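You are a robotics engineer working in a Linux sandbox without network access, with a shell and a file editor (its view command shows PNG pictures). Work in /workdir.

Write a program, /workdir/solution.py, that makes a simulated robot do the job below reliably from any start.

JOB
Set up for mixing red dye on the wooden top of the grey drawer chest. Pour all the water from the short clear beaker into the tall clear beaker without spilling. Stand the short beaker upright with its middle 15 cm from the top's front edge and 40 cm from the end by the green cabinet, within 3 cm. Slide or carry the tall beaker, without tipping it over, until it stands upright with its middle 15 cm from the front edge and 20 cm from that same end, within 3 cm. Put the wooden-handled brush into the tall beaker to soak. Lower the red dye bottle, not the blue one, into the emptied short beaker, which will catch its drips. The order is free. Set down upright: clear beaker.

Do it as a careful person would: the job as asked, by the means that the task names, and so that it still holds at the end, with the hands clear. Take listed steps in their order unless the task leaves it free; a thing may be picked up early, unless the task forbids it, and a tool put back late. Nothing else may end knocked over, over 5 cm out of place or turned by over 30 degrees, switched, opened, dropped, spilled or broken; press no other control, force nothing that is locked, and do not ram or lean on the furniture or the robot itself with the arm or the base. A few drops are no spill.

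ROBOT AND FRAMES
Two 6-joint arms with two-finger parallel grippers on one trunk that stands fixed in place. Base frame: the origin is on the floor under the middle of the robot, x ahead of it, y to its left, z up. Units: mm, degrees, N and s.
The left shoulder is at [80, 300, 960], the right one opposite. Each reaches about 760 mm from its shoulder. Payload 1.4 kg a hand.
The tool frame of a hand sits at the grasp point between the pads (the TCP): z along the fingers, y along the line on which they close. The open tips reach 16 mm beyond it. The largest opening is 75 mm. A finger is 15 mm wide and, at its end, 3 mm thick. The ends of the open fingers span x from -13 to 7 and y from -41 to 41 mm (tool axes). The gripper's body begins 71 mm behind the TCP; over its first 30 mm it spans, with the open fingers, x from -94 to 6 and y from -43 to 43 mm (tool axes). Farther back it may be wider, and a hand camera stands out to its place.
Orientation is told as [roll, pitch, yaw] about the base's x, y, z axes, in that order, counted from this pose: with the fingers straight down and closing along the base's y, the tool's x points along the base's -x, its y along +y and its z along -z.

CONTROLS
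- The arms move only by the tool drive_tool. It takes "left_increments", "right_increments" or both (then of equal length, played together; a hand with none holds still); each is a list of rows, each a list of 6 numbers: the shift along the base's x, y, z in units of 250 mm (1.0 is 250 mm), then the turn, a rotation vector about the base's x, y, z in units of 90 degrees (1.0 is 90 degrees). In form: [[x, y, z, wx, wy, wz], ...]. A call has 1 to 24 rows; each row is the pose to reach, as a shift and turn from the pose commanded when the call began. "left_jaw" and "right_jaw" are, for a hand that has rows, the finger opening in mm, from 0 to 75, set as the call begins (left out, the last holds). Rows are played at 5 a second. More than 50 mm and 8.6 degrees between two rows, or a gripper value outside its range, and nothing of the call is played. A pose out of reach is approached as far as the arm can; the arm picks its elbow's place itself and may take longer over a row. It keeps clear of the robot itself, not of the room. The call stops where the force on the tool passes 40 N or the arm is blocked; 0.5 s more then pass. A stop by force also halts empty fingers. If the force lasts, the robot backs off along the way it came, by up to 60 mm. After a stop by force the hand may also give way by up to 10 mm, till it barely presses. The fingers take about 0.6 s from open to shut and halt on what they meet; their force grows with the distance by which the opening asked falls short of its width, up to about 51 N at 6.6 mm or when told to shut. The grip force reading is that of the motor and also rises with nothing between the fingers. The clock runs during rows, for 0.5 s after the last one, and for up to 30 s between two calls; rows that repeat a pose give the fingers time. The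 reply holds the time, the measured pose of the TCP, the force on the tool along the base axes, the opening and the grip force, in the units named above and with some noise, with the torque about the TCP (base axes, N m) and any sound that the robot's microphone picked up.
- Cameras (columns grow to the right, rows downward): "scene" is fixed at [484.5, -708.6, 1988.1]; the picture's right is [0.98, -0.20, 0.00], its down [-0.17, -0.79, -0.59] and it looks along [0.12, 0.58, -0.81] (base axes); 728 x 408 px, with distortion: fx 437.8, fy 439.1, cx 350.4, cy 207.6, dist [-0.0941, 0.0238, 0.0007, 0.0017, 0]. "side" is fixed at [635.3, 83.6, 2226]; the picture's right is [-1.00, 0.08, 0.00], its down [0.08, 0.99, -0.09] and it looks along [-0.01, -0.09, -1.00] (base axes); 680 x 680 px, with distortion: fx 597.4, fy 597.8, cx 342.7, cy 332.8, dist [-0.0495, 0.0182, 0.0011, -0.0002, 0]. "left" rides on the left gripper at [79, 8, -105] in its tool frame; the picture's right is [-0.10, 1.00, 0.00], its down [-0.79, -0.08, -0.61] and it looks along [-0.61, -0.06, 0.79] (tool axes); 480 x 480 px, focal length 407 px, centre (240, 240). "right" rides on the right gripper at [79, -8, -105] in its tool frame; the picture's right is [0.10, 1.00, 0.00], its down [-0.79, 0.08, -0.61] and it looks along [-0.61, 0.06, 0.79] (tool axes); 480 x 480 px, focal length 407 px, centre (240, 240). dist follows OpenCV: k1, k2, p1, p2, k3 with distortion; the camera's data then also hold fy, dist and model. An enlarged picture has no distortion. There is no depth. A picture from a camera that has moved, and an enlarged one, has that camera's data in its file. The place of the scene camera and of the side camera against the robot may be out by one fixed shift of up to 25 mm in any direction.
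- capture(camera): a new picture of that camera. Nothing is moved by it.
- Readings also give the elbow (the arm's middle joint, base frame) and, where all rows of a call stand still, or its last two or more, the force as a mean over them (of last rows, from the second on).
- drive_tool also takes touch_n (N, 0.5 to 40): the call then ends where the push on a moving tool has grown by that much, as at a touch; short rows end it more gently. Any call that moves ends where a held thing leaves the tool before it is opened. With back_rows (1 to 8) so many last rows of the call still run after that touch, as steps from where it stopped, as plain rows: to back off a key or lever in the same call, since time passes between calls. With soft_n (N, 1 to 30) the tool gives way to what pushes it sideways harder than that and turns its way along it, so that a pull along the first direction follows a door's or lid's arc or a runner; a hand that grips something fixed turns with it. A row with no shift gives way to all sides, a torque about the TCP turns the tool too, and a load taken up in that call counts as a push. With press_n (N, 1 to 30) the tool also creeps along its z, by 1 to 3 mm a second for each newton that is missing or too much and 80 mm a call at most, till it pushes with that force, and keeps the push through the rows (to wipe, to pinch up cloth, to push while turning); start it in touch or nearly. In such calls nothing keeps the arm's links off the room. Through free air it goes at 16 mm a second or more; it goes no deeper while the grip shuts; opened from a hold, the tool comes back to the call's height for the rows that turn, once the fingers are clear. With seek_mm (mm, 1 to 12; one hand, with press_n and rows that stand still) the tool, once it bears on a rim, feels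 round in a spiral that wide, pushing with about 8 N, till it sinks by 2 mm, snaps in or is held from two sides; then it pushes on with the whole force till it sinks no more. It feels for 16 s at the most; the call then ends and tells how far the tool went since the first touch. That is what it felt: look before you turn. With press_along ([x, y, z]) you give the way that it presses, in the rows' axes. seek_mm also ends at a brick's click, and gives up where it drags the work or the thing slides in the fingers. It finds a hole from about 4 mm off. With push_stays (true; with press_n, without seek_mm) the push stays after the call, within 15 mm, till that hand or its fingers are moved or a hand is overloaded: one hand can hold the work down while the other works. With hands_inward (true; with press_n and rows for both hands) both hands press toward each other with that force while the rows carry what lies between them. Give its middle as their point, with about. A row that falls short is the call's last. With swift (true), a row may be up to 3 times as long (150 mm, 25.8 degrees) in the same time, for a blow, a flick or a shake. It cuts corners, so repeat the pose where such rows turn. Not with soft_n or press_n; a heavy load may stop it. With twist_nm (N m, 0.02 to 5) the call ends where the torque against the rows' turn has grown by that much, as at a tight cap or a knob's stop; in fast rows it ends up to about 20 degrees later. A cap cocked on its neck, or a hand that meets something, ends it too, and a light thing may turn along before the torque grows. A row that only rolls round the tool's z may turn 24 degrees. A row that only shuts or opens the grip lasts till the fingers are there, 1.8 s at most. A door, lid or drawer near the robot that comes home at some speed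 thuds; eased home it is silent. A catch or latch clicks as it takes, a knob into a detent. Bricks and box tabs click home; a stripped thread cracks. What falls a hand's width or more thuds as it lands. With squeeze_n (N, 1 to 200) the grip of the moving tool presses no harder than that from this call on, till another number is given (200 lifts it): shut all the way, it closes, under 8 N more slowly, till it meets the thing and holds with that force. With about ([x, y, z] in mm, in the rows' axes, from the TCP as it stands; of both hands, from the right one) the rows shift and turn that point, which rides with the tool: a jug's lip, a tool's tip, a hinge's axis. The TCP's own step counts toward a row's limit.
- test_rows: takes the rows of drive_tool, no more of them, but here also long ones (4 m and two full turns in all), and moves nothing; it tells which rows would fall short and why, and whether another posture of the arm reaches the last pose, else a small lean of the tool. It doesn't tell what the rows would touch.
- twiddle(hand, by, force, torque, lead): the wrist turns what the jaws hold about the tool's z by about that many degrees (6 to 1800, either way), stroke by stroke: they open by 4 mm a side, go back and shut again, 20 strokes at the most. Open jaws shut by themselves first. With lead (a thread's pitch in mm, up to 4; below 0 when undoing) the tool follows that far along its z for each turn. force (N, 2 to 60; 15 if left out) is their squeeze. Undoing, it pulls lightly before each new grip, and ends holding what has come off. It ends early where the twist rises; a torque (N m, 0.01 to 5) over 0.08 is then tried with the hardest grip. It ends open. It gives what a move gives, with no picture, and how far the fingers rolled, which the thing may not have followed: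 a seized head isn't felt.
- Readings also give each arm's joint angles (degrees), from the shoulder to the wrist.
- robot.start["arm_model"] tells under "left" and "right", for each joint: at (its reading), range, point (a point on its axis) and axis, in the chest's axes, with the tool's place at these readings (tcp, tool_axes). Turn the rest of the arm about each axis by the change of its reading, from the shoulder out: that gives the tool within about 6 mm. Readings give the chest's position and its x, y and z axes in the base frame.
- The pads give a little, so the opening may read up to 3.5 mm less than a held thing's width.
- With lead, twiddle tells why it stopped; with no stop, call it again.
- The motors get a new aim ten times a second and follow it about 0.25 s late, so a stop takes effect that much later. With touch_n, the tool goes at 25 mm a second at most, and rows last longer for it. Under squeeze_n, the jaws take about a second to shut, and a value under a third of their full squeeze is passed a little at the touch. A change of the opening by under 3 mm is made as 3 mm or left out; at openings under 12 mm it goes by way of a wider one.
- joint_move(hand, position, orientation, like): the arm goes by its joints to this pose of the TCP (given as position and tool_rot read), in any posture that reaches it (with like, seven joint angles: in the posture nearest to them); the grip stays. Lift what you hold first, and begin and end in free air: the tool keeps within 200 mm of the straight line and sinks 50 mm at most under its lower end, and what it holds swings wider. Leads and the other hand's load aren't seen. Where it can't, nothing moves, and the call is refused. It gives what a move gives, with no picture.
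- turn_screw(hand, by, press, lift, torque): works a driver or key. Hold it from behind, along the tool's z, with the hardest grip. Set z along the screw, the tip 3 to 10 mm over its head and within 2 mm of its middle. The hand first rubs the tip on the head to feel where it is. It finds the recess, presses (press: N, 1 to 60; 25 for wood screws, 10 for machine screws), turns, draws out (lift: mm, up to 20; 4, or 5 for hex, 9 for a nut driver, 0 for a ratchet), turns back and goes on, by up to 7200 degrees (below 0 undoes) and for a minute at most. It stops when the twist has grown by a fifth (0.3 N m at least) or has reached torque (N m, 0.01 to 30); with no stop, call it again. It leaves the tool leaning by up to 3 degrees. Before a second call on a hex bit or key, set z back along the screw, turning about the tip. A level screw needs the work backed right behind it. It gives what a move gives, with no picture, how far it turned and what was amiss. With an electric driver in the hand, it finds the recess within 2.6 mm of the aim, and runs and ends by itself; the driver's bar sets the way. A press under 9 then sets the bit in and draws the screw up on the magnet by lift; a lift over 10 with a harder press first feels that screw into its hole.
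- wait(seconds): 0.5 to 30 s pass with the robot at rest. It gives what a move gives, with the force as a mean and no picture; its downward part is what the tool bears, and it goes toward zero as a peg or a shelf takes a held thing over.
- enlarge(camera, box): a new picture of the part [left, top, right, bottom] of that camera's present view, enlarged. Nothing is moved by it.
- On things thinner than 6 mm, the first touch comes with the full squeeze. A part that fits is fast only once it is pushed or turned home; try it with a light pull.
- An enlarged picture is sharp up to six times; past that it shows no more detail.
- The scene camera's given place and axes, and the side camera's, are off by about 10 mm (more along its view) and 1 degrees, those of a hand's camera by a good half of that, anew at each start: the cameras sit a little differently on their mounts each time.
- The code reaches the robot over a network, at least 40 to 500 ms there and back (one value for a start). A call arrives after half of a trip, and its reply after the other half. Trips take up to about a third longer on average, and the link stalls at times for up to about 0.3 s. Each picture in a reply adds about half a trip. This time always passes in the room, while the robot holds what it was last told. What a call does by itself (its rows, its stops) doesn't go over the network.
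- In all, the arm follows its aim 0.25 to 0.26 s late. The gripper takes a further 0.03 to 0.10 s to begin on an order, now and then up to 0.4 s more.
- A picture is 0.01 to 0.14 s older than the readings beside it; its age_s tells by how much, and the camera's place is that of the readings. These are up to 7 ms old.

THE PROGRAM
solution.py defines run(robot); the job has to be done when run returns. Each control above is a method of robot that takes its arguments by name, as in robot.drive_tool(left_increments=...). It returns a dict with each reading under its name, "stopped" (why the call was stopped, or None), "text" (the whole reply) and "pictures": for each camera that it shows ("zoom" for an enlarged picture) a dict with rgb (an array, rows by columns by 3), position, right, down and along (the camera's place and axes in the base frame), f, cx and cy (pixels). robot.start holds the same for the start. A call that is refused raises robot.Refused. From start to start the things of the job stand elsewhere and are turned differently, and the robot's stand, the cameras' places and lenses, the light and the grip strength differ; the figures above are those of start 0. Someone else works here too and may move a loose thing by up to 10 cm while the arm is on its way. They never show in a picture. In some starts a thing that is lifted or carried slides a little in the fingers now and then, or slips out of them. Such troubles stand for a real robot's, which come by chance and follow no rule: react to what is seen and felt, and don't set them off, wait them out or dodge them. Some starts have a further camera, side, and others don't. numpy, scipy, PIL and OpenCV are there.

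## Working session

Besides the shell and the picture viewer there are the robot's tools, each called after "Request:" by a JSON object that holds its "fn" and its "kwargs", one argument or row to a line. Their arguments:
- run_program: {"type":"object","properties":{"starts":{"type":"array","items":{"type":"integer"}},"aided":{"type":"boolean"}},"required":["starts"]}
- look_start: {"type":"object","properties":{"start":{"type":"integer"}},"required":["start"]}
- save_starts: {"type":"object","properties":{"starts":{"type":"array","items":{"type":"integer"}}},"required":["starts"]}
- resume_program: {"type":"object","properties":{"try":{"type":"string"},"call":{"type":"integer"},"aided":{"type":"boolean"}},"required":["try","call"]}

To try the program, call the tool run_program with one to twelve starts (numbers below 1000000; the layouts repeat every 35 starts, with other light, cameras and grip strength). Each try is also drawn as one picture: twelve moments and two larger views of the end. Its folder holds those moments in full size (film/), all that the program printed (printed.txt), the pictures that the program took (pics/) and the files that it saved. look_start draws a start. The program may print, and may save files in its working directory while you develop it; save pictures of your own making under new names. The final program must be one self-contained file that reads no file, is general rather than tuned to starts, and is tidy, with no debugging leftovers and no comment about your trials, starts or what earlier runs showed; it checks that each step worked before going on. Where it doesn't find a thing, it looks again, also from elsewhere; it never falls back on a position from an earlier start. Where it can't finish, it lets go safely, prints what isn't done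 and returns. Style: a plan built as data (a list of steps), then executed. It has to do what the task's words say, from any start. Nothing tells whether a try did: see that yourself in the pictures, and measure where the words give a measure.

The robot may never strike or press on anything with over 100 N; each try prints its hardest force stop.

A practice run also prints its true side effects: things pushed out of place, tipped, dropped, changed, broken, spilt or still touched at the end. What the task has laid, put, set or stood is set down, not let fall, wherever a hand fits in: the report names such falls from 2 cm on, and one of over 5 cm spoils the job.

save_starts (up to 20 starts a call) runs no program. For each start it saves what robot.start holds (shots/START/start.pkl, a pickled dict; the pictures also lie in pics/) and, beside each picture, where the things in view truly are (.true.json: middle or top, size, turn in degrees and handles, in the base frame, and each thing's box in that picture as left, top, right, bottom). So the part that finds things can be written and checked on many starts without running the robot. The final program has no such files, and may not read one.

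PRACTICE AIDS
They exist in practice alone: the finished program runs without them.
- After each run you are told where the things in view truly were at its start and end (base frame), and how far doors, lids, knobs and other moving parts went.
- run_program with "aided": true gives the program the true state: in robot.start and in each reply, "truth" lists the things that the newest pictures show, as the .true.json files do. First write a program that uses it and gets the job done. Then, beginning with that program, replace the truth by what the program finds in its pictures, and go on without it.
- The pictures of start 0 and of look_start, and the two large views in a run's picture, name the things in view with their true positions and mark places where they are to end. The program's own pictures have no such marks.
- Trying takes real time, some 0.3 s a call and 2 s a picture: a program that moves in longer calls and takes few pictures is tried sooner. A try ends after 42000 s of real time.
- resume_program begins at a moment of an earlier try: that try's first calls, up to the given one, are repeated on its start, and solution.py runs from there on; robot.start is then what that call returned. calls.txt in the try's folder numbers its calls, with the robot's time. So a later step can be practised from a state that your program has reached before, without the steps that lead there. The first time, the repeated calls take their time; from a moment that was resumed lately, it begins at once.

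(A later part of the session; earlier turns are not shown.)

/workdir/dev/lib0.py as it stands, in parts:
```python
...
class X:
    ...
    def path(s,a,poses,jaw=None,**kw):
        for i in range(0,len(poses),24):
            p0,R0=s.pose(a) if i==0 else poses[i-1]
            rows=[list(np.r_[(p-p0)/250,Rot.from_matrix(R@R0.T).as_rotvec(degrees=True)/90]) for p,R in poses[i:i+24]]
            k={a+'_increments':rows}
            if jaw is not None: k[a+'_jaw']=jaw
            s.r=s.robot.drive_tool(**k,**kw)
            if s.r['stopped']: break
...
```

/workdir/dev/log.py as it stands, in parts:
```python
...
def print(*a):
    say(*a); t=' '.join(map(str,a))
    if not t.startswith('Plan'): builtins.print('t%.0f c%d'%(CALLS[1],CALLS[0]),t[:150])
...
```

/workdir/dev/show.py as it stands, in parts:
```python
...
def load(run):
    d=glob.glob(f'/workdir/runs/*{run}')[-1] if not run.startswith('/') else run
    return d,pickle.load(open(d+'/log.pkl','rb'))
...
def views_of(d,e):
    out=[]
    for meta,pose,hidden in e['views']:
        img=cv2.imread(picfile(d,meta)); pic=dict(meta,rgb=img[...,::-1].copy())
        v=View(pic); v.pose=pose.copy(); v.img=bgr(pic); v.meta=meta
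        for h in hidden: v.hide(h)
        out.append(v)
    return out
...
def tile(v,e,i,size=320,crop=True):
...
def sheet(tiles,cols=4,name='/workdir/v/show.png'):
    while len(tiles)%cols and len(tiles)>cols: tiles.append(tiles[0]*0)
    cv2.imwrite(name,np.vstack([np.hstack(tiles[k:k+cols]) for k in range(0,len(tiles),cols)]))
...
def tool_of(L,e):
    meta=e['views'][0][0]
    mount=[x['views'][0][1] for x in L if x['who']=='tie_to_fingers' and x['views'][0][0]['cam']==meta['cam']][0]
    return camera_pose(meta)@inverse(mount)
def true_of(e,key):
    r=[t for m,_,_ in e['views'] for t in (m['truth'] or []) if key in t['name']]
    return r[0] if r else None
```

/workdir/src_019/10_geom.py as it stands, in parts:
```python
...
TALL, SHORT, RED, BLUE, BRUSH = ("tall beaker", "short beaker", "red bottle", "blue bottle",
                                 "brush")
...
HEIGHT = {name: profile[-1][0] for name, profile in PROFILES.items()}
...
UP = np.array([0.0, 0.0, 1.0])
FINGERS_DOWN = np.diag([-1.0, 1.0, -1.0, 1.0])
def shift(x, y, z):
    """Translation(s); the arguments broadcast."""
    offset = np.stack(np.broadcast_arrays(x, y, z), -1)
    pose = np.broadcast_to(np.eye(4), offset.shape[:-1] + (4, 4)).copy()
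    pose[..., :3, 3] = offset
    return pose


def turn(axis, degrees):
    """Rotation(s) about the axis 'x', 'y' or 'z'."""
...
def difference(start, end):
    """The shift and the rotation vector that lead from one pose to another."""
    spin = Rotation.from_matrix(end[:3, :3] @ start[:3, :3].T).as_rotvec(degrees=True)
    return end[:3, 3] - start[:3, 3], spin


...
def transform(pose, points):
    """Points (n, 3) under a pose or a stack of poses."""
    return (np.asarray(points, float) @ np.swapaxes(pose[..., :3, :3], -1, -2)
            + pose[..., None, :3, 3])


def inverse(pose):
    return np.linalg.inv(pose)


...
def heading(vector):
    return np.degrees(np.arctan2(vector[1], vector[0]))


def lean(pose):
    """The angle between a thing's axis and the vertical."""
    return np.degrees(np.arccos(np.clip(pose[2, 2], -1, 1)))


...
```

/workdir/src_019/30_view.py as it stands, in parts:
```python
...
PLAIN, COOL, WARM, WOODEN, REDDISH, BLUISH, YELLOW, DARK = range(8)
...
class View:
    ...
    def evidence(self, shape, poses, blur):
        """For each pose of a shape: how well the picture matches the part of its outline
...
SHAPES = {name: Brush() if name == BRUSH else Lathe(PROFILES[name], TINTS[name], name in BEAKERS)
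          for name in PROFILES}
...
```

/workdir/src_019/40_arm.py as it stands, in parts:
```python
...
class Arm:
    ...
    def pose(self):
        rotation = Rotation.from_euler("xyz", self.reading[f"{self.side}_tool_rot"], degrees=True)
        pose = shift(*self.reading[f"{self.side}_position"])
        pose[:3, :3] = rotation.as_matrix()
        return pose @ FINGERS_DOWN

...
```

View /workdir/v/show.png

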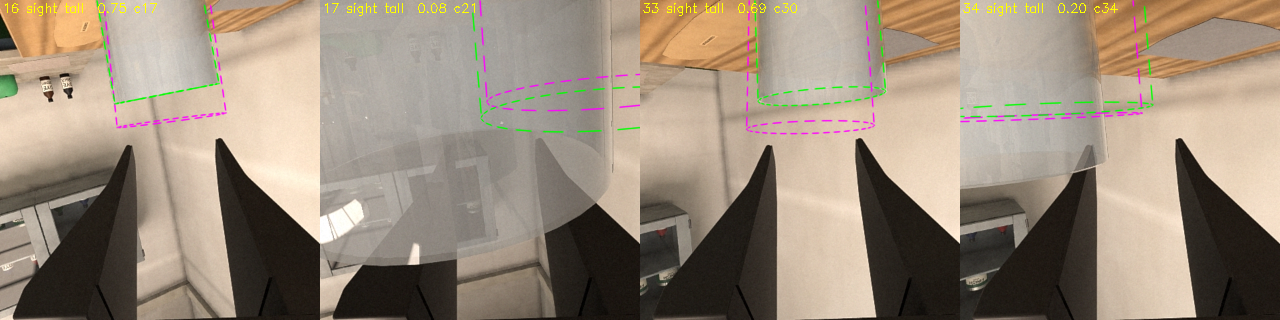

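```bash
cd /workdir/dev; export OMP_NUM_THREADS=1 OPENBLAS_NUM_THREADS=1; cat hist.py; python3 hist.py 019_start90 2>&1 | head -30; python3 hist.py 019_start87 2>&1 | head -30;  python3 hist.py 019_start75 2>&1 | head -30; python3 hist.py 019_start88 2>&1 | head -40
```

```text
from show import *
d,L=load(sys.argv[1]); last={}
for e in L:
    for meta,_,_ in e['views']:
        for t in (meta['truth'] or []):
            if len(sys.argv)>2 and not any(k in t['name'] for k in sys.argv[2:]): continue
            p=np.array(t.get('centre',t.get('top'))); seen=last.setdefault(t['name'],[])
            if not any(np.abs(p-q).max()<2 for q in seen[-2:]+seen[:2]):
                seen.append(p); print('c%d t%.0f %s'%(meta['call'],e['t'],e['who']),t['name'],p.round(),t.get('yaw'),{k:v for k,v in t.items() if k in('tilt','up')})
c2 t4 tie_to_fingers rinse beaker [607. 241. 970.] 178.0 {'tilt': 0}
c2 t4 tie_to_fingers measuring beaker [706.  36. 995.] 140.0 {'tilt': 0}
c2 t4 tie_to_fingers pattern chest top [847. 163. 920.] -51.0 {}
c2 t4 tie_to_fingers cement brush [434. 220. 928.] -71.0 {'tilt': 0}
c2 t4 tie_to_fingers dye bottle [612. 443. 985.] -54.0 {'tilt': 0}
c2 t4 tie_to_fingers dye bottle [626. 549. 985.] 129.0 {'tilt': 0}
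c15 t30 confirm pattern chest size thirty-five drawer [762.  95. 799.] None {}
c21 t39 sight measuring beaker [650.  20. 995.] 140.0 {'tilt': 0}
c21 t39 sight counter pattern [ 885. -190.  921.] -51.0 {'tilt': 0}
c21 t39 sight pattern chest size thirty-six drawer [762.  95. 692.] None {}
c21 t39 sight vamp pattern [837.  51. 673.] -48.0 {'tilt': 0}
c21 t39 sight felt piece [1086.  100.  921.] None {}
c25 t51 search measuring beaker [640.  23. 995.] 142.0 {'tilt': 0}
c38 t84 search measuring beaker [636.  14. 995.] 114.0 {'tilt': 0}
c56 t119 find_load measuring beaker [640.  28. 996.] 115.0 {'tilt': 2}
c60 t123 find_load measuring beaker [ 630.   15. 1013.] 114.0 {'tilt': 2}
c70 t142 find_load measuring beaker [ 498.  321. 1020.] 143.0 {'tilt': 1}
c87 t169 search measuring beaker [512. 312. 995.] 143.0 {'tilt': 0}
c103 t196 find_load rinse beaker [607. 240. 984.] 177.0 {'tilt': 2}
c113 t210 find_load rinse beaker [ 557.  206. 1056.] -173.0 {'tilt': 4}
c119 t220 find_load rinse beaker [ 552.  227. 1106.] -170.0 {'tilt': 30}
c125 t230 find_load rinse beaker [ 549.  236. 1125.] -164.0 {'tilt': 62}
c130 t240 find_load rinse beaker [ 532.  249. 1147.] -159.0 {'tilt': 91}
c133 t248 find_load rinse beaker [ 533.  263. 1164.] -152.0 {'tilt': 106}
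c140 t263 find_load rinse beaker [638. 156. 991.] 142.0 {'tilt': 9}
c153 t286 search rinse beaker [629. 157. 970.] 126.0 {'tilt': 0}
c172 t318 find_load dye bottle [ 614.  442. 1006.] -54.0 {'tilt': 1}
c180 t334 find_load dye bottle [ 636.  143. 1105.] -61.0 {'tilt': 3}
c206 t376 search dye bottle [633. 158. 989.] -60.0 {'tilt': 0}
c222 t406 find_load cement brush [430. 219. 954.] -71.0 {'tilt': 4}
c2 t4 tie_to_fingers rinse beaker [640. 214. 970.] -144.0 {'tilt': 0}
c2 t4 tie_to_fingers measuring beaker [649.   2. 995.] -27.0 {'tilt': 0}
c2 t4 tie_to_fingers pattern chest top [668. 168. 920.] -83.0 {}
c2 t4 tie_to_fingers cement brush [383. 194. 928.] -103.0 {'tilt': 0}
c2 t4 tie_to_fingers dye bottle [649. 360. 985.] -24.0 {'tilt': 0}
c2 t4 tie_to_fingers counter pattern [ 571. -254.  921.] -83.0 {'tilt': 0}
c4 t4 tie_to_fingers pattern chest size thirty-five drawer [561. 155. 799.] None {}
c14 t37 confirm felt piece [839. -10. 921.] None {}
c14 t37 confirm quarter pattern [ 650. -131.  780.] -86.0 {'tilt': 0}
c14 t37 confirm pattern chest size thirty-six drawer [561. 155. 692.] None {}
c24 t56 search measuring beaker [633.  31. 995.] -8.0 {'tilt': 0}
c39 t92 find_load measuring beaker [626.  28. 998.] -3.0 {'tilt': 3}
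c42 t95 find_load measuring beaker [ 629.   24. 1007.] -3.0 {'tilt': 2}
c49 t109 find_load measuring beaker [ 456.  469. 1009.] 63.0 {'tilt': 5}
c49 t109 find_load dye bottle [737. 512. 985.] 97.0 {'tilt': 0}
c63 t130 search measuring beaker [464. 477. 995.] 63.0 {'tilt': 0}
c75 t151 find_load rinse beaker [643. 215. 971.] -148.0 {'tilt': 1}
c79 t156 find_load rinse beaker [644. 214. 982.] -148.0 {'tilt': 2}
c86 t168 find_load rinse beaker [ 527.  381. 1060.] -99.0 {'tilt': 5}
c92 t177 find_load rinse beaker [ 507.  407. 1109.] -104.0 {'tilt': 29}
c98 t187 find_load rinse beaker [ 505.  414. 1123.] -119.0 {'tilt': 59}
c103 t195 find_load rinse beaker [ 485.  422. 1141.] -147.0 {'tilt': 89}
c106 t202 find_load rinse beaker [ 477.  430. 1153.] -161.0 {'tilt': 103}
c112 t216 find_load rinse beaker [487. 274. 985.] -132.0 {'tilt': 6}
c126 t238 search rinse beaker [488. 274. 970.] -134.0 {'tilt': 0}
c141 t263 find_load dye bottle [649. 362. 985.] -24.0 {'tilt': 1}
c146 t268 find_load dye bottle [ 650.  362. 1000.] -23.0 {'tilt': 0}
c151 t277 search dye bottle [612. 344. 985.] -10.0 {'tilt': 0}
c171 t315 search dye bottle [609. 343. 985.] -6.0 {'tilt': 0}
c193 t354 find_load dye bottle [ 610.  343. 1006.] -4.0 {'tilt': 1}
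c2 t4 tie_to_fingers rinse beaker [604. -28. 970.] -155.0 {'tilt': 0}
c2 t4 tie_to_fingers measuring beaker [ 601. -157.  995.] 99.0 {'tilt': 0}
c2 t4 tie_to_fingers pattern chest top [ 712. -152.  920.] -84.0 {}
c2 t4 tie_to_fingers cement brush [440.  53. 928.] -163.0 {'tilt': 0}
c2 t4 tie_to_fingers dye bottle [753. 241. 985.] -147.0 {'tilt': 0}
c2 t4 tie_to_fingers counter pattern [ 591. -429.  921.] -84.0 {'tilt': 0}
c2 t4 tie_to_fingers pattern chest size thirty-five drawer [ 605. -162.  799.] None {}
c2 t4 tie_to_fingers pattern chest size thirty-six drawer [ 605. -162.  692.] None {}
c2 t4 tie_to_fingers pattern chest size thirty-seven drawer [ 605. -162.  585.] None {}
c29 t66 find_load cement brush [439.  59. 951.] -164.0 {'tilt': 0}
c29 t66 find_load dye bottle [775. 333. 985.] 96.0 {'tilt': 0}
c35 t78 find_load cement brush [ 501. -314.  960.] 120.0 {'tilt': 2}
c35 t78 find_load felt piece [ 879. -335.  921.] None {}
c52 t103 search cement brush [ 500. -314.  929.] 121.0 {'tilt': 1}
c65 t124 find_load measuring beaker [ 603. -158.  995.] 98.0 {'tilt': 0}
c68 t127 find_load measuring beaker [ 602. -158. 1011.] 98.0 {'tilt': 0}
c75 t138 find_load measuring beaker [ 464.   -3. 1008.] 132.0 {'tilt': 0}
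c90 t160 search measuring beaker [467.   1. 995.] 132.0 {'tilt': 0}
c103 t182 find_load measuring beaker [469.  -2. 997.] 129.0 {'tilt': 2}
c106 t185 find_load measuring beaker [ 4.680e+02 -1.000e+00  1.012e+03] 129.0 {'tilt': 2}
c111 t193 find_load measuring beaker [ 508.  157. 1009.] 154.0 {'tilt': 1}
c126 t216 search measuring beaker [579. 103. 995.] 154.0 {'tilt': 0}
c143 t244 find_load measuring beaker [588. 102. 998.] 144.0 {'tilt': 3}
c146 t247 find_load measuring beaker [ 586.  102. 1015.] 144.0 {'tilt': 3}
c151 t254 find_load measuring beaker [ 504.  155. 1013.] 169.0 {'tilt': 1}
c163 t273 search measuring beaker [507. 157. 995.] 169.0 {'tilt': 0}
c183 t302 find_load rinse beaker [607. -29. 981.] -158.0 {'tilt': 2}
c190 t314 find_load rinse beaker [ 503.   40. 1061.] -119.0 {'tilt': 2}
c197 t323 find_load rinse beaker [ 505.   63. 1111.] -122.0 {'tilt': 30}
c203 t332 find_load rinse beaker [ 510.   75. 1124.] -135.0 {'tilt': 59}
c2 t5 tie_to_fingers rinse beaker [600. -27. 970.] -148.0 {'tilt': 0}
c2 t5 tie_to_fingers measuring beaker [ 651. -305.  995.] 2.0 {'tilt': 0}
c2 t5 tie_to_fingers pattern chest top [665. -94. 920.] -88.0 {}
c2 t5 tie_to_fingers cement brush [429. -90. 928.] 173.0 {'tilt': 0}
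c2 t5 tie_to_fingers dye bottle [680. 287. 985.] -149.0 {'tilt': 0}
c2 t5 tie_to_fingers counter pattern [ 529. -458.  921.] -88.0 {'tilt': 0}
c2 t5 tie_to_fingers pattern chest size thirty-five drawer [558. -97. 799.] None {}
c2 t5 tie_to_fingers pattern chest size thirty-six drawer [558. -97. 692.] None {}
c14 t52 confirm felt piece [ 819. -287.  921.] None {}
c25 t69 find_load measuring beaker [ 669. -308.  997.] -16.0 {'tilt': 2}
c30 t76 find_load measuring beaker [ 669. -308. 1009.] -16.0 {'tilt': 2}
c42 t101 find_load measuring beaker [ 4.400e+02 -1.000e+00  1.003e+03] 38.0 {'tilt': 6}
c56 t127 search measuring beaker [437.  27. 995.] 37.0 {'tilt': 0}
c70 t153 find_load measuring beaker [439.  28. 996.] 35.0 {'tilt': 1}
c73 t157 find_load measuring beaker [ 440.   27. 1013.] 35.0 {'tilt': 1}
c78 t167 find_load measuring beaker [ 484.  223. 1011.] 68.0 {'tilt': 1}
c78 t167 find_load dye bottle [763. 291. 985.] 92.0 {'tilt': 0}
c93 t194 search measuring beaker [483. 228. 995.] 67.0 {'tilt': 0}
c109 t225 find_load rinse beaker [605. -26. 971.] -151.0 {'tilt': 2}
c112 t229 find_load rinse beaker [605. -28. 983.] -151.0 {'tilt': 2}
c118 t242 find_load rinse beaker [ 474.  101. 1062.] -102.0 {'tilt': 2}
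c124 t252 find_load rinse beaker [ 482.  134. 1109.] -101.0 {'tilt': 30}
c131 t265 find_load rinse beaker [ 479.  148. 1134.] -112.0 {'tilt': 64}
c136 t275 find_load rinse beaker [ 467.  167. 1155.] 152.0 {'tilt': 93}
c140 t284 find_load rinse beaker [ 466.  181. 1162.] 113.0 {'tilt': 107}
c148 t302 find_load rinse beaker [481.  39. 986.] -128.0 {'tilt': 8}
c161 t327 search rinse beaker [499.  22. 970.] -133.0 {'tilt': 0}
c180 t362 find_load dye bottle [ 680.  288. 1000.] -149.0 {'tilt': 1}
c193 t386 find_load dye bottle [ 497.   22. 1100.] -160.0 {'tilt': 4}
c216 t427 search rinse beaker [500.   9. 970.] -146.0 {'tilt': 0}
c216 t427 search dye bottle [501.   5. 989.] -161.0 {'tilt': 0}
c262 t524 find_load cement brush [433. -92. 954.] 172.0 {'tilt': 8}
c275 t549 find_load cement brush [ 498.  238. 1183.] -30.0 {'tilt': 91}
c307 t604 search cement brush [ 486.  237. 1018.] 18.0 {'tilt': 90}
```

```bash
cd /workdir/dev; export OMP_NUM_THREADS=1 OPENBLAS_NUM_THREADS=1; cat show.py; cat ed.py; ls; ls ../runs | cut -c1-3 | sort | uniq -c
```

```text
from base import *
import os
def load(run):
    d=glob.glob(f'/workdir/runs/*{run}')[-1] if not run.startswith('/') else run
    return d,pickle.load(open(d+'/log.pkl','rb'))
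def picfile(d,meta):
    calls=[l.split() for l in open(d+'/calls.txt') if l[0].isdigit()]
    k=sum(1 for l in calls[:meta['call']] if l[3] in('capture','enlarge'))
    return [f for f in sorted(glob.glob(d+'/pics/*.png')) if '/000_' not in f][k-1]
def views_of(d,e):
    out=[]
    for meta,pose,hidden in e['views']:
        img=cv2.imread(picfile(d,meta)); pic=dict(meta,rgb=img[...,::-1].copy())
        v=View(pic); v.pose=pose.copy(); v.img=bgr(pic); v.meta=meta
        for h in hidden: v.hide(h)
        out.append(v)
    return out
def shape_of(e): return SHAPES.get(e['name']) or {'top':SLAB,'handle':HANDLE,'fingers':FINGERS}[e['name']]
def tile(v,e,i,size=320,crop=True):
    sh=shape_of(e); img=v.img
    H,W=img.shape[:2]; x0,y0,w=0,0,max(H,W)
    if crop and v.meta['cam'] in('scene','side') and e['name']!='top':
        p,dep=v.pixels(transform(e['pose'],[sh.middle])); w=int(300*v.f/dep[0]); x0,y0=int(p[0,0]-w/2),int(p[0,1]-w/2)
    s=size/w
    out=cv2.warpAffine(img,np.array([[s,0,-x0*s+s/2-.5],[0,s,-y0*s+s/2-.5]]),(size,size),flags=cv2.INTER_AREA if s<1 else cv2.INTER_CUBIC)
    c=v.centre; v.centre=c-(x0,y0)
    if e['who']!='search': draw(out,v,sh,e['guess'],(255,0,255),s)
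    draw(out,v,sh,e['pose'],(0,255,0),s); v.centre=c
    cv2.putText(out,'%d %s %s %.2f c%d'%(i,e['who'],e['name'][:5],e['match'],v.meta['call']),(2,12),0,.42,(0,255,255),1)
    return out
def sheet(tiles,cols=4,name='/workdir/v/show.png'):
    while len(tiles)%cols and len(tiles)>cols: tiles.append(tiles[0]*0)
    cv2.imwrite(name,np.vstack([np.hstack(tiles[k:k+cols]) for k in range(0,len(tiles),cols)]))
if __name__=='__main__':
    size=int(os.environ.get('SZ',320)); tiles=[]
    for a in sys.argv[1:]:
        if '_' in a: d,L=load(a); continue
        e=L[int(a)]
        tiles+=[tile(v,e,int(a),size,not os.environ.get('FULL')) for v in views_of(d,e)]
    sheet(tiles,max(1,1300//size))
def tool_of(L,e):
    meta=e['views'][0][0]
    mount=[x['views'][0][1] for x in L if x['who']=='tie_to_fingers' and x['views'][0][0]['cam']==meta['cam']][0]
    return camera_pose(meta)@inverse(mount)
def true_of(e,key):
    r=[t for m,_,_ in e['views'] for t in (m['truth'] or []) if key in t['name']]
    return r[0] if r else None
def sub(p,old,new):
    s=open(p).read(); assert s.count(old)==1,(p,old,s.count(old)); open(p,'w').write(s.replace(old,new))
def span(p,a,b,new):
    s=open(p).read(); i=s.index(a); j=s.index(b,i) if b else len(s); open(p,'w').write(s[:i]+new+s[j:])
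G,P,R,V,A,J=['/workdir/src/'+n+'.py' for n in('10_geom','20_plan','25_route','30_view','40_arm','60_job')]
base.py
bottle_fit.py
dbg.py
e1.py
e2.py
e3.py
e4.py
ed.py
exp_depth.py
f1.py
f2.py
feas.py
hist.py
kin0.py
lay.py
lib0.py
log.py
minp.py
mk.sh
mont.py
ov.py
pinch.py
place.py
sags.py
scenes.pkl
sheet.py
show.py
sim.py
simall.sh
slips.py
t_brush.py
t_fing.py
t_hold.py
t_rest.py
t_scenes.py
t_soak.py
t_sure.py
t_things.py
t_top.py
t_top2.py
t_wet.py
      1 003
      1 004
      1 005
      1 006
      1 007
      3 008
      1 009
      1 010
      6 011
      1 012
      1 014
      4 015
      4 016
      3 017
     12 018
     12 019
```

```bash
cd /workdir/dev; export OMP_NUM_THREADS=1 OPENBLAS_NUM_THREADS=1; cat > t_pairs.py <<'E'
from show import *
rows=[]
for d in sorted(glob.glob('/workdir/runs/01[6-9]_*')+glob.glob('/workdir/runs/02*_*')):
    if not os.path.exists(d+'/log.pkl'): continue
    _,L=load(d)
    S=[(i,e) for i,e in enumerate(L) if e['who']=='sight']
    for (i,a),(j,b) in zip(S,S[1:]):
        if a['spread'][0]<8 or b['spread'][0]>5 or a['name']!=b['name']: continue
        n=a['name']; ta,tb=tool_of(L,a),tool_of(L,b)
        top=[(0,0,HEIGHT[n]-10 if n!=BRUSH else 167)]
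        pa,pb=transform(a['pose'],top)[0],transform(b['pose'],top)[0]
        # error rotation about the tcp
        if n!=BRUSH:
            spin=np.degrees(np.cross(a['pose'][:3,2],UP)); 
            pc=ta[:3,3]+Rotation.from_rotvec(spin,degrees=True).apply(pa-ta[:3,3])
            spinb=np.degrees(np.cross(b['pose'][:3,2],UP))
            pd=tb[:3,3]+Rotation.from_rotvec(spinb,degrees=True).apply(pb-tb[:3,3])
        else: pc=pa; pd=pb
        F=turn('z',heading(tb[:,1])-90)[:3,:3]
        r=(F.T@(pb-pa),F.T@(pd-pc))
        print(d[-12:],'%3d %-5s m %.2f %.2f lean %.1f %.1f pitch %2.0f %2.0f dist %3.0f'%(i,n[:5],a['match'],b['match'],lean(a['pose']),lean(b['pose']),lean(ta@FINGERS_DOWN),lean(tb@FINGERS_DOWN),np.linalg.norm(pa-ta[:3,3])),r[0].round(),r[1].round(), '   <<<' if b['match']<0.48 else '')
        if b['match']>0.48: rows.append((n,*r))
for n in (TALL,SHORT,RED,BRUSH):
    for k in (1,2):
        x=np.array([r[k] for r in rows if r[0]==n]); print(n,k,len(x),x.mean(0).round(1),x.std(0).round(1),x.min(0).round(),x.max(0).round())
E
python3 t_pairs.py | grep -v "brush m\|red b m"
```

```text
/016_start27  16 short m 0.70 0.68 lean 0.8 0.5 pitch 52 52 dist 112 [-5. -6.  0.] [-5. -5.  1.] 
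/016_start27  80 tall  m 0.69 0.66 lean 0.9 1.3 pitch 57 70 dist 110 [ 3. -3.  3.] [ 4. -3.  4.] 
/016_start29  16 tall  m 0.64 0.72 lean 1.4 1.9 pitch 51 66 dist 147 [4. 9. 1.] [5. 9. 4.] 
/016_start29  40 short m 0.67 0.68 lean 3.7 3.7 pitch 55 74 dist 116 [-5.  4.  7.] [-5.  5.  5.] 
/016_start29 136 short m 0.64 0.15 lean 8.3 7.7 pitch 63 71 dist 110 [ 3. -4. -2.] [ 4. -6.  4.]    <<<
s/016_start5  49 tall  m 0.74 0.70 lean 2.2 0.6 pitch 61 74 dist 120 [8. 4. 4.] [8. 3. 8.] 
s/016_start5  66 tall  m 0.74 0.79 lean 1.1 0.7 pitch 51 66 dist 114 [0. 5. 5.] [-1.  5.  2.] 
s/016_start5  91 short m 0.69 0.78 lean 0.7 1.2 pitch 48 59 dist 102 [2. 3. 2.] [2. 3. 2.] 
s/016_start9  42 tall  m 0.71 0.67 lean 2.0 2.3 pitch 67 77 dist 119 [ 5. -6.  5.] [ 6. -6.  6.] 
s/016_start9  59 tall  m 0.72 0.64 lean 1.9 2.7 pitch 57 74 dist 142 [ 1. -8.  0.] [ 1. -8.  1.] 
s/016_start9  83 short m 0.79 0.89 lean 1.3 0.3 pitch 44 42 dist 101 [ 1. -7. -1.] [-1. -8. -2.] 
/017_start12  16 tall  m 0.65 0.63 lean 2.2 1.3 pitch 64 77 dist 109 [3. 2. 0.] [5. 2. 5.] 
/017_start20  16 tall  m 0.68 0.53 lean 4.3 4.5 pitch 64 72 dist 126 [ 3. 11.  1.] [ 3. 10.  3.] 
018_start101  16 tall  m 0.69 0.66 lean 3.4 3.5 pitch 61 73 dist 140 [ -1. -11.   3.] [ -2. -11.   8.] 
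018_start101  45 tall  m 0.81 0.78 lean 3.7 4.2 pitch 42 44 dist  97 [-1. -4. -4.] [-1. -4. -0.] 
018_start101  69 short m 0.62 0.66 lean 3.4 4.0 pitch 49 56 dist 101 [-0. -0. -2.] [-1. -0.  2.] 
/018_start73  16 tall  m 0.71 0.70 lean 3.0 2.5 pitch 48 55 dist 115 [3. 3. 5.] [1. 3. 1.] 
/018_start73  40 short m 0.71 0.69 lean 2.3 2.6 pitch 49 56 dist 113 [ 5. -1.  3.] [ 4. -1.  1.] 
/018_start77  16 tall  m 0.63 0.63 lean 3.5 3.9 pitch 55 70 dist 137 [ 5. -2. -2.] [ 5. -2.  4.] 
/018_start77  40 tall  m 0.69 0.78 lean 0.8 1.7 pitch 43 43 dist 112 [-4.  6.  1.] [-5.  6.  3.] 
/018_start77  64 short m 0.72 0.71 lean 1.0 2.6 pitch 49 58 dist 112 [4. 7. 4.] [2. 6. 2.] 
/018_start80  16 tall  m 0.69 0.07 lean 2.7 3.7 pitch 54 66 dist 155 [-1.  2.  2.] [-0.  2. -0.]    <<<
/018_start80  57 tall  m 0.73 0.81 lean 2.8 2.9 pitch 56 55 dist 113 [ 5. -1. -3.] [ 5. -1.  0.] 
/018_start80  81 short m 0.71 0.79 lean 2.1 2.6 pitch 51 50 dist 108 [-5.  1.  0.] [-5.  0.  2.] 
/018_start82  16 tall  m 0.78 0.64 lean 4.5 4.0 pitch 60 73 dist 136 [ 5.  5. -4.] [5. 4. 3.] 
/018_start82  40 tall  m 0.88 0.79 lean 1.3 1.0 pitch 44 42 dist 114 [1. 2. 3.] [1. 2. 1.] 
/018_start82  64 short m 0.71 0.85 lean 1.6 1.5 pitch 48 56 dist 131 [-1.  1.  6.] [-2.  1.  4.] 
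/018_start86  45 tall  m 0.80 0.67 lean 2.9 2.3 pitch 53 50 dist 109 [-1.  7.  1.] [-1.  8. -1.] 
/018_start86  69 short m 0.81 0.86 lean 4.1 3.0 pitch 47 42 dist 107 [ 2.  1. -0.] [1. 4. 0.] 
/018_start86 116 tall  m 0.67 0.63 lean 2.9 3.0 pitch 37 39 dist 125 [4. 5. 6.] [3. 6. 0.] 
/018_start89  38 tall  m 0.71 0.69 lean 2.8 3.0 pitch 48 50 dist 116 [ 2.  1. -1.] [2. 0. 3.] 
/018_start89  62 short m 0.79 0.78 lean 3.6 3.6 pitch 55 55 dist 104 [-3.  1.  4.] [-4.  1.  2.] 
/018_start90  16 tall  m 0.70 0.61 lean 4.7 4.7 pitch 54 71 dist 153 [7. 6. 9.] [5. 2. 6.] 
/018_start90  40 short m 0.71 0.76 lean 3.8 4.0 pitch 56 48 dist 144 [ 1. 11. 12.] [-2. 12.  5.] 
/018_start90  57 short m 0.79 0.78 lean 3.8 3.9 pitch 52 49 dist 116 [6. 1. 9.] [4. 1. 4.] 
/018_start92  16 tall  m 0.64 0.70 lean 1.7 2.6 pitch 46 49 dist 120 [-3.  5. -0.] [-3.  5.  1.] 
/018_start92  40 short m 0.73 0.57 lean 2.8 3.1 pitch 51 51 dist 127 [2. 4. 4.] [2. 5. 1.] 
/018_start92  80 tall  m 0.69 0.65 lean 2.3 2.7 pitch 44 45 dist 108 [1. 5. 1.] [1. 5. 1.] 
/018_start95  16 tall  m 0.75 0.71 lean 2.6 3.1 pitch 43 58 dist 108 [ 0. -1. -0.] [ 0. -1.  3.] 
/018_start95  40 short m 0.75 0.73 lean 1.1 2.0 pitch 49 62 dist 115 [-1.  2.  1.] [-1.  2.  2.] 
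/018_start96  16 tall  m 0.65 0.45 lean 2.5 2.8 pitch 46 61 dist 107 [-1. -5. -1.] [-0. -4.  3.]    <<<
/018_start96  33 tall  m 0.64 0.63 lean 2.3 2.4 pitch 48 60 dist  97 [ 6. -0. -0.] [ 6. -1.  2.] 
/018_start96  79 tall  m 0.72 0.76 lean 2.1 2.4 pitch 44 44 dist 108 [ 4. -2.  2.] [ 4. -1.  1.] 
/018_start96 103 short m 0.74 0.75 lean 2.4 1.3 pitch 56 53 dist 114 [-4.  5.  7.] [-5.  5.  3.] 
/018_start96 120 short m 0.72 0.68 lean 2.4 2.5 pitch 55 53 dist 115 [ 3. -1.  3.] [ 2. -1.  1.] 
/018_start99  16 short m 0.69 0.73 lean 1.5 2.4 pitch 47 50 dist 108 [-1.  2. -2.] [-1.  2. -1.] 
/018_start99  40 tall  m 0.70 0.67 lean 2.0 1.9 pitch 56 66 dist 106 [1. 7. 2.] [1. 7. 4.] 
/018_start99  64 short m 0.76 0.77 lean 2.7 2.3 pitch 49 51 dist 109 [ 2.  3. -4.] [ 2.  3. -2.] 
/018_start99  98 short m 0.75 0.80 lean 3.6 3.9 pitch 49 50 dist 106 [ 2. -0.  4.] [2. 0. 2.] 
019_start101  16 tall  m 0.71 0.67 lean 4.0 3.2 pitch 57 73 dist 131 [  9. -12.   7.] [  9. -12.  11.] 
019_start101  41 short m 0.63 0.69 lean 3.3 4.2 pitch 49 55 dist 109 [-4. -1. -2.] [-5. -0.  3.] 
/019_start71  16 tall  m 0.69 0.65 lean 1.0 0.7 pitch 58 71 dist 148 [ 3. -5.  1.] [ 3. -5.  3.] 
/019_start71  41 tall  m 0.87 0.86 lean 1.6 2.4 pitch 44 47 dist 105 [ 1.  6. -3.] [ 0.  7. -1.] 
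/019_start71  66 short m 0.81 0.77 lean 1.7 2.9 pitch 44 57 dist 119 [ 2. -2. -1.] [ 2. -3.  0.] 
/019_start75  38 tall  m 0.74 0.75 lean 1.1 0.5 pitch 50 48 dist 112 [-1. -0.  2.] [-2. -1.  0.] 
/019_start75  63 tall  m 0.68 0.76 lean 1.4 1.6 pitch 44 44 dist 108 [-4. -4. -0.] [-3. -4.  2.] 
/019_start75  93 tall  m 0.59 0.65 lean 1.1 2.2 pitch 47 50 dist 125 [-0. -2. -0.] [-1. -2.  1.] 
/019_start75 118 short m 0.55 0.62 lean 1.4 1.8 pitch 56 59 dist 111 [-1. -2. -1.] [-1. -2.  2.] 
/019_start77  16 tall  m 0.65 0.63 lean 3.5 3.7 pitch 55 70 dist 142 [ 5. -4. -2.] [ 5. -3.  6.] 
/019_start77  41 tall  m 0.73 0.70 lean 1.0 0.6 pitch 43 43 dist 107 [-0.  4.  2.] [-0.  5.  1.] 
/019_start77  66 short m 0.74 0.73 lean 0.8 2.2 pitch 52 58 dist  96 [0. 4. 4.] [-1.  4.  2.] 
/019_start78  16 tall  m 0.64 0.72 lean 1.4 2.7 pitch 52 55 dist 143 [-0.  1.  2.] [-1.  2.  1.] 
/019_start78  41 short m 0.74 0.75 lean 1.9 1.9 pitch 52 52 dist 101 [-4.  6.  2.] [-4.  6.  2.] 
/019_start78 106 tall  m 0.77 0.77 lean 0.8 1.0 pitch 44 46 dist 112 [ 4.  7. -2.] [ 4.  8. -2.] 
/019_start83  41 tall  m 0.71 0.69 lean 3.0 4.3 pitch 56 58 dist 119 [-1. -0. -4.] [-2.  0.  1.] 
/019_start83  66 short m 0.72 0.82 lean 3.5 3.8 pitch 50 54 dist 117 [-2. -5.  0.] [-1. -6.  2.] 
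/019_start86  41 tall  m 0.79 0.75 lean 4.2 4.6 pitch 61 58 dist 116 [ 3.  2. 10.] [3. 1. 5.] 
/019_start86  66 short m 0.86 0.80 lean 2.7 2.8 pitch 47 45 dist 107 [1. 5. 6.] [0. 5. 2.] 
/019_start87  16 tall  m 0.71 0.33 lean 3.5 2.9 pitch 54 60 dist 160 [-3. -4. 11.] [-6. -4.  4.]    <<<
/019_start87  33 tall  m 0.71 0.74 lean 4.1 3.3 pitch 51 56 dist 111 [-2. -9.  6.] [ -4. -10.   3.] 
/019_start87  58 short m 0.75 0.50 lean 3.3 3.6 pitch 53 44 dist 110 [-6.  1.  8.] [-8.  1.  5.] 
/019_start88  16 tall  m 0.65 0.66 lean 4.9 4.9 pitch 56 60 dist 138 [5. 2. 4.] [5. 2. 3.] 
/019_start88  42 tall  m 0.79 0.83 lean 3.2 3.7 pitch 41 40 dist 104 [0. 1. 4.] [-0.  2.  1.] 
/019_start88  67 short m 0.65 0.76 lean 2.8 3.3 pitch 55 55 dist 118 [ 3. -3.  4.] [ 2. -3.  2.] 
/019_start90  16 tall  m 0.75 0.08 lean 5.1 4.9 pitch 62 69 dist 159 [-5. -3.  6.] [-6. -4. -0.]    <<<
/019_start90  33 tall  m 0.69 0.20 lean 5.1 5.2 pitch 54 57 dist 117 [-0.  5. -3.] [ -2.   4. -13.]    <<<
/019_start90  50 tall  m 0.69 0.84 lean 5.3 5.9 pitch 54 57 dist 109 [ 6. 12. -4.] [ 6. 12. -5.] 
/019_start90  75 short m 0.72 0.80 lean 3.9 4.7 pitch 49 46 dist 116 [ 5. -1.  7.] [ 4. -3.  2.] 
/019_start96  28 tall  m 0.69 0.67 lean 2.2 1.9 pitch 48 56 dist 127 [4. 9. 7.] [2. 9. 4.] 
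/019_start96  53 short m 0.71 0.71 lean 1.7 1.8 pitch 56 54 dist 117 [-3.  6.  9.] [-4.  6.  6.] 
/019_start97  16 tall  m 0.75 0.73 lean 1.8 2.0 pitch 40 51 dist 105 [ 3. -1.  1.] [ 4. -1.  3.] 
/019_start97  41 tall  m 0.81 0.82 lean 0.5 0.3 pitch 50 46 dist 105 [-0.  4. -1.] [-1.  4. -1.] 
/019_start97  66 short m 0.68 0.72 lean 0.1 0.5 pitch 54 61 dist 100 [1. 3. 3.] [1. 3. 3.] 
tall beaker 1 45 [2.1 1.2 1.5] [3.  5.4 3.4] [ -4. -12.  -4.] [ 9. 12. 10.]
tall beaker 2 45 [1.9 1.2 2.4] [3.2 5.4 2.8] [ -5. -12.  -5.] [ 9. 12. 11.]
short beaker 1 32 [-0.1  1.2  3. ] [3.2 3.7 3.8] [-6. -7. -4.] [ 6. 11. 12.]
short beaker 2 32 [-0.8  1.3  2. ] [3.1 4.  1.8] [-8. -8. -2.] [ 4. 12.  6.]
red bottle 1 33 [0.3 0.5 3. ] [3.8 3.8 2.3] [-5. -7. -1.] [ 9. 11.  8.]
red bottle 2 33 [0.2 0.4 3.5] [3.7 3.3 2.2] [-6. -6. -0.] [ 9.  8. 10.]
brush 1 32 [ 1.7 -1.1  0.5] [3.5 5.6 4. ] [ -6. -10.  -6.] [ 9. 15. 12.]
brush 2 32 [ 1.7 -1.1  0.5] [3.5 5.6 4. ] [ -6. -10.  -6.] [ 9. 15. 12.]
```

```bash
cd /workdir/dev; export OMP_NUM_THREADS=1 OPENBLAS_NUM_THREADS=1; cat > t_loads.py <<'E'
from show import *
K={TALL:'measuring',SHORT:'rinse',RED:'dye',BRUSH:'brush'}
for d in sorted(glob.glob('/workdir/runs/%s_*'%sys.argv[1])):
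    if not os.path.exists(d+'/log.pkl'): continue
    _,L=load(d); tt=None
    for i,e in enumerate(L):
        t=true_of(e,'chest top')
        if t and tt is None: tt=shift(*t['top'] if 'top' in t else t['centre'])@turn('z',t['yaw'])@shift(-530.,-320.,0.)
        if e['who']!='find_load' or e['views'][0][0]['cam'] not in('scene','side'): continue
        n=e['name']; c=transform(inverse(e['top'])@e['pose'],[(0,0,HEIGHT[n]/2)])[0]
        g=transform(inverse(e['top'])@e['guess'],[(0,0,HEIGHT[n]/2)])[0]
        T=[transform(inverse(tt),[t['centre']])[0] for m,_,_ in e['views'] for t in (m['truth'] or []) if K[n] in t['name']]
        if not T: continue
        T=min(T,key=lambda p:np.linalg.norm(p-c))
        print('%-5s m %.2f/%.2f'%(n[:5],e['match'],e['share']),'fit err %4.0f guess err %4.0f'%(np.hypot(*(c-T)[:2]),np.hypot(*(g-T)[:2])),'z%4.0f'%T[2],d[-12:],i)
E
python3 t_loads.py "01[6-9]" | sort > /tmp/loads.txt; grep "^red" /tmp/loads.txt | head -30;  grep "^brush" /tmp/loads.txt | head -16; grep "^short" /tmp/loads.txt | head -8; grep "^tall" /tmp/loads.txt | head -5; awk '{for(i=1;i<=NF;i++) if($i=="fit"&&$(i+2)>9) print}' /tmp/loads.txt; python3 show.py 019_start88 117 118
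```

```text
red b m 0.29/1.37 fit err    6 guess err    5 z  81 /019_start86 111
red b m 0.30/1.37 fit err    5 guess err    5 z  81 /019_start86 112
red b m 0.35/1.56 fit err   17 guess err    4 z 180 /019_start88 118
red b m 0.35/1.74 fit err    3 guess err   10 z  80 /019_start88 112
red b m 0.38/1.67 fit err    5 guess err    9 z  85 /019_start83 20
red b m 0.39/0.86 fit err    6 guess err    8 z  80 019_start101 106
red b m 0.41/1.89 fit err    3 guess err    8 z  86 /019_start90 120
red b m 0.42/1.47 fit err    2 guess err    6 z 182 /019_start86 118
red b m 0.43/1.10 fit err    3 guess err    3 z  86 /019_start87 149
red b m 0.43/1.58 fit err    1 guess err   15 z 180 /019_start78 92
red b m 0.44/1.01 fit err    4 guess err   12 z  96 /018_start95 83
red b m 0.44/1.72 fit err    4 guess err    9 z  74 /019_start71 111
red b m 0.44/1.72 fit err    5 guess err    6 z  97 /018_start73 86
red b m 0.45/1.42 fit err    2 guess err    5 z 100 /018_start77 107
red b m 0.45/1.71 fit err    2 guess err    9 z 186 /018_start73 92
red b m 0.46/1.47 fit err    3 guess err    4 z  97 /018_start89 126
red b m 0.46/1.52 fit err    2 guess err    8 z  84 /019_start86 20
red b m 0.47/0.95 fit err    4 guess err   12 z 176 019_start101 112
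red b m 0.47/0.97 fit err    1 guess err    4 z  80 /019_start87 103
red b m 0.47/1.00 fit err    5 guess err   15 z  81 /019_start77 111
red b m 0.47/1.46 fit err    5 guess err   12 z  84 /019_start83 111
red b m 0.47/1.59 fit err    6 guess err    7 z  98 /018_start96 164
red b m 0.48/1.54 fit err    3 guess err    5 z 102 /018_start92 108
red b m 0.49/1.16 fit err    3 guess err    7 z 179 /018_start80 130
red b m 0.49/1.31 fit err    6 guess err    9 z 102 /018_start86 101
red b m 0.49/1.71 fit err    4 guess err    4 z 185 /018_start89 131
red b m 0.49/1.79 fit err    7 guess err    5 z  96 /018_start82 107
red b m 0.50/1.05 fit err    0 guess err    6 z 184 s/016_start9 132
red b m 0.50/1.31 fit err    3 guess err    1 z 175 /018_start77 113
red b m 0.50/1.57 fit err    6 guess err    4 z  80 /019_start96 98
brush m 0.28/1.99 fit err    4 guess err   13 z 289 /019_start97 136
brush m 0.28/1.99 fit err   26 guess err   11 z 255 s/016_start9 154
brush m 0.30/1.97 fit err   11 guess err   13 z 289 /019_start97 137
brush m 0.32/1.77 fit err    1 guess err   11 z 255 s/016_start9 153
brush m 0.33/1.77 fit err   10 guess err   12 z 246 /018_start80 173
brush m 0.34/1.77 fit err   10 guess err   12 z 246 /018_start80 174
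brush m 0.36/1.90 fit err    2 guess err   10 z 271 /019_start87 214
brush m 0.36/1.91 fit err    6 guess err   10 z 271 /019_start87 215
brush m 0.36/1.95 fit err    4 guess err   14 z 260 /018_start89 109
brush m 0.36/1.98 fit err    7 guess err    8 z 265 /018_start96 191
brush m 0.37/1.92 fit err   17 guess err   15 z 270 019_start101 131
brush m 0.37/1.97 fit err    1 guess err   14 z 250 /019_start71 136
brush m 0.37/2.00 fit err    3 guess err    9 z 282 /019_start78 131
brush m 0.39/1.98 fit err    5 guess err    5 z 266 /018_start82 134
brush m 0.39/2.00 fit err    4 guess err   10 z 263 /019_start86 137
brush m 0.39/2.00 fit err   11 guess err   20 z 263 /019_start88 152
short m 0.31/1.61 fit err    9 guess err   11 z 193 /018_start96 136
short m 0.32/1.61 fit err    9 guess err   11 z 193 /018_start96 135
short m 0.38/1.68 fit err    3 guess err    3 z 193 s/016_start5 106
short m 0.38/1.68 fit err    3 guess err    3 z 193 s/016_start5 107
short m 0.40/1.84 fit err    8 guess err   11 z 147 /018_start96 129
short m 0.43/1.78 fit err    1 guess err    7 z  63 /019_start88 71
short m 0.44/1.85 fit err    2 guess err    7 z 148 /018_start89 71
short m 0.47/1.31 fit err    1 guess err    7 z 140 /019_start86 76
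tall  m 0.37/1.70 fit err    6 guess err   23 z  89 /019_start88 20
tall  m 0.41/1.76 fit err    6 guess err   23 z  89 /019_start88 21
tall  m 0.43/1.63 fit err    7 guess err   35 z  83 /019_start88 27
tall  m 0.46/1.41 fit err    4 guess err   15 z 113 /018_start77 43
tall  m 0.46/1.67 fit err    9 guess err    5 z  84 /019_start86 45
brush m 0.28/1.99 fit err   26 guess err   11 z 255 s/016_start9 154
brush m 0.30/1.97 fit err   11 guess err   13 z 289 /019_start97 137
brush m 0.33/1.77 fit err   10 guess err   12 z 246 /018_start80 173
brush m 0.34/1.77 fit err   10 guess err   12 z 246 /018_start80 174
brush m 0.37/1.92 fit err   17 guess err   15 z 270 019_start101 131
brush m 0.39/2.00 fit err   11 guess err   20 z 263 /019_start88 152
brush m 0.40/1.58 fit err   15 guess err   16 z 242 /018_start99 168
brush m 0.47/1.63 fit err   10 guess err    4 z 253 /018_start95 110
red b m 0.35/1.56 fit err   17 guess err    4 z 180 /019_start88 118
red b m 0.50/1.57 fit err   12 guess err    9 z  99 /018_start90 100
short m 0.62/1.08 fit err   10 guess err    6 z  88 018_start101 72
```

View /workdir/v/show.png

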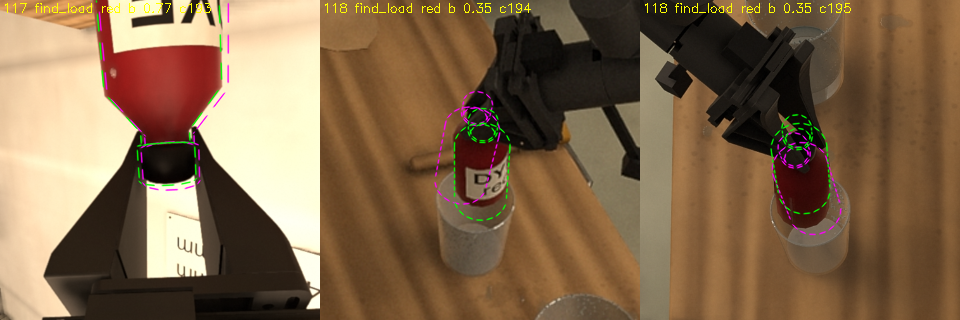

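```bash
cd /workdir/dev; export OMP_NUM_THREADS=1 OPENBLAS_NUM_THREADS=1; cat > t_b88.py <<'E'
from show import *
d,L=load('019_start88'); e=L[118]
t=[true_of(x,'chest top') for x in L if true_of(x,'chest top')][0]
tt=shift(*t['top'] if 'top' in t else t['centre'])@turn('z',t['yaw'])@shift(-530.,-320.,0.)
print('top err',np.concatenate(difference(tt,e['top'])).round(1))
T=[t for m,_,_ in e['views'] for t in m['truth'] if 'dye' in t['name']][0]; print(T)
print('guess',transform(e['guess'],[(0,0,65)]),'fit',transform(e['pose'],[(0,0,65)]), lean(e['guess']),lean(e['pose']))
V=views_of(d,e)
for v in V:
    print(v.meta['cam'],v.pose[:3,3].round(),[v.evidence(SHAPES[RED],p[None],1.5) for p in (e['guess'],e['pose'])])
tiles=[tile(v,e,118,600) for v in V]
for v in V:
    v.img=np.clip(np.dstack([v.tints[...,REDDISH]*80]*3),0,255).astype(np.uint8); v.img[...,1]=np.maximum(v.img[...,1]//2,(np.linalg.norm(v.edges,axis=2)*200).astype(np.uint8)); tiles.append(tile(v,e,118,600))
sheet(tiles,2)
E
python3 t_b88.py
```

```text
top err [1.1 3.  1.9 0.  0.  0.3]
{'name': 'dye bottle', 'centre': [497.0, 22.0, 1100.0], 'size': [52.0, 51.0, 130.0], 'yaw': -160.0, 'tilt': 4, 'foot_top_z': [1032.0, 1167.0]}
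guess [[ 502.74812359   22.45695409 1104.08347961]] fit [[ 498.43508775   43.08985173 1102.09729271]] 5.879553378257501 1.9418251070985955
scene [ 771.  606. 1974.] [(array([0.10468504]), array([0.71097387])), (array([0.27143045]), array([0.81685313]))]
side [ 595. -446. 2164.] [(array([0.169517]), array([0.80142558])), (array([0.43489686]), array([0.74184189]))]
```

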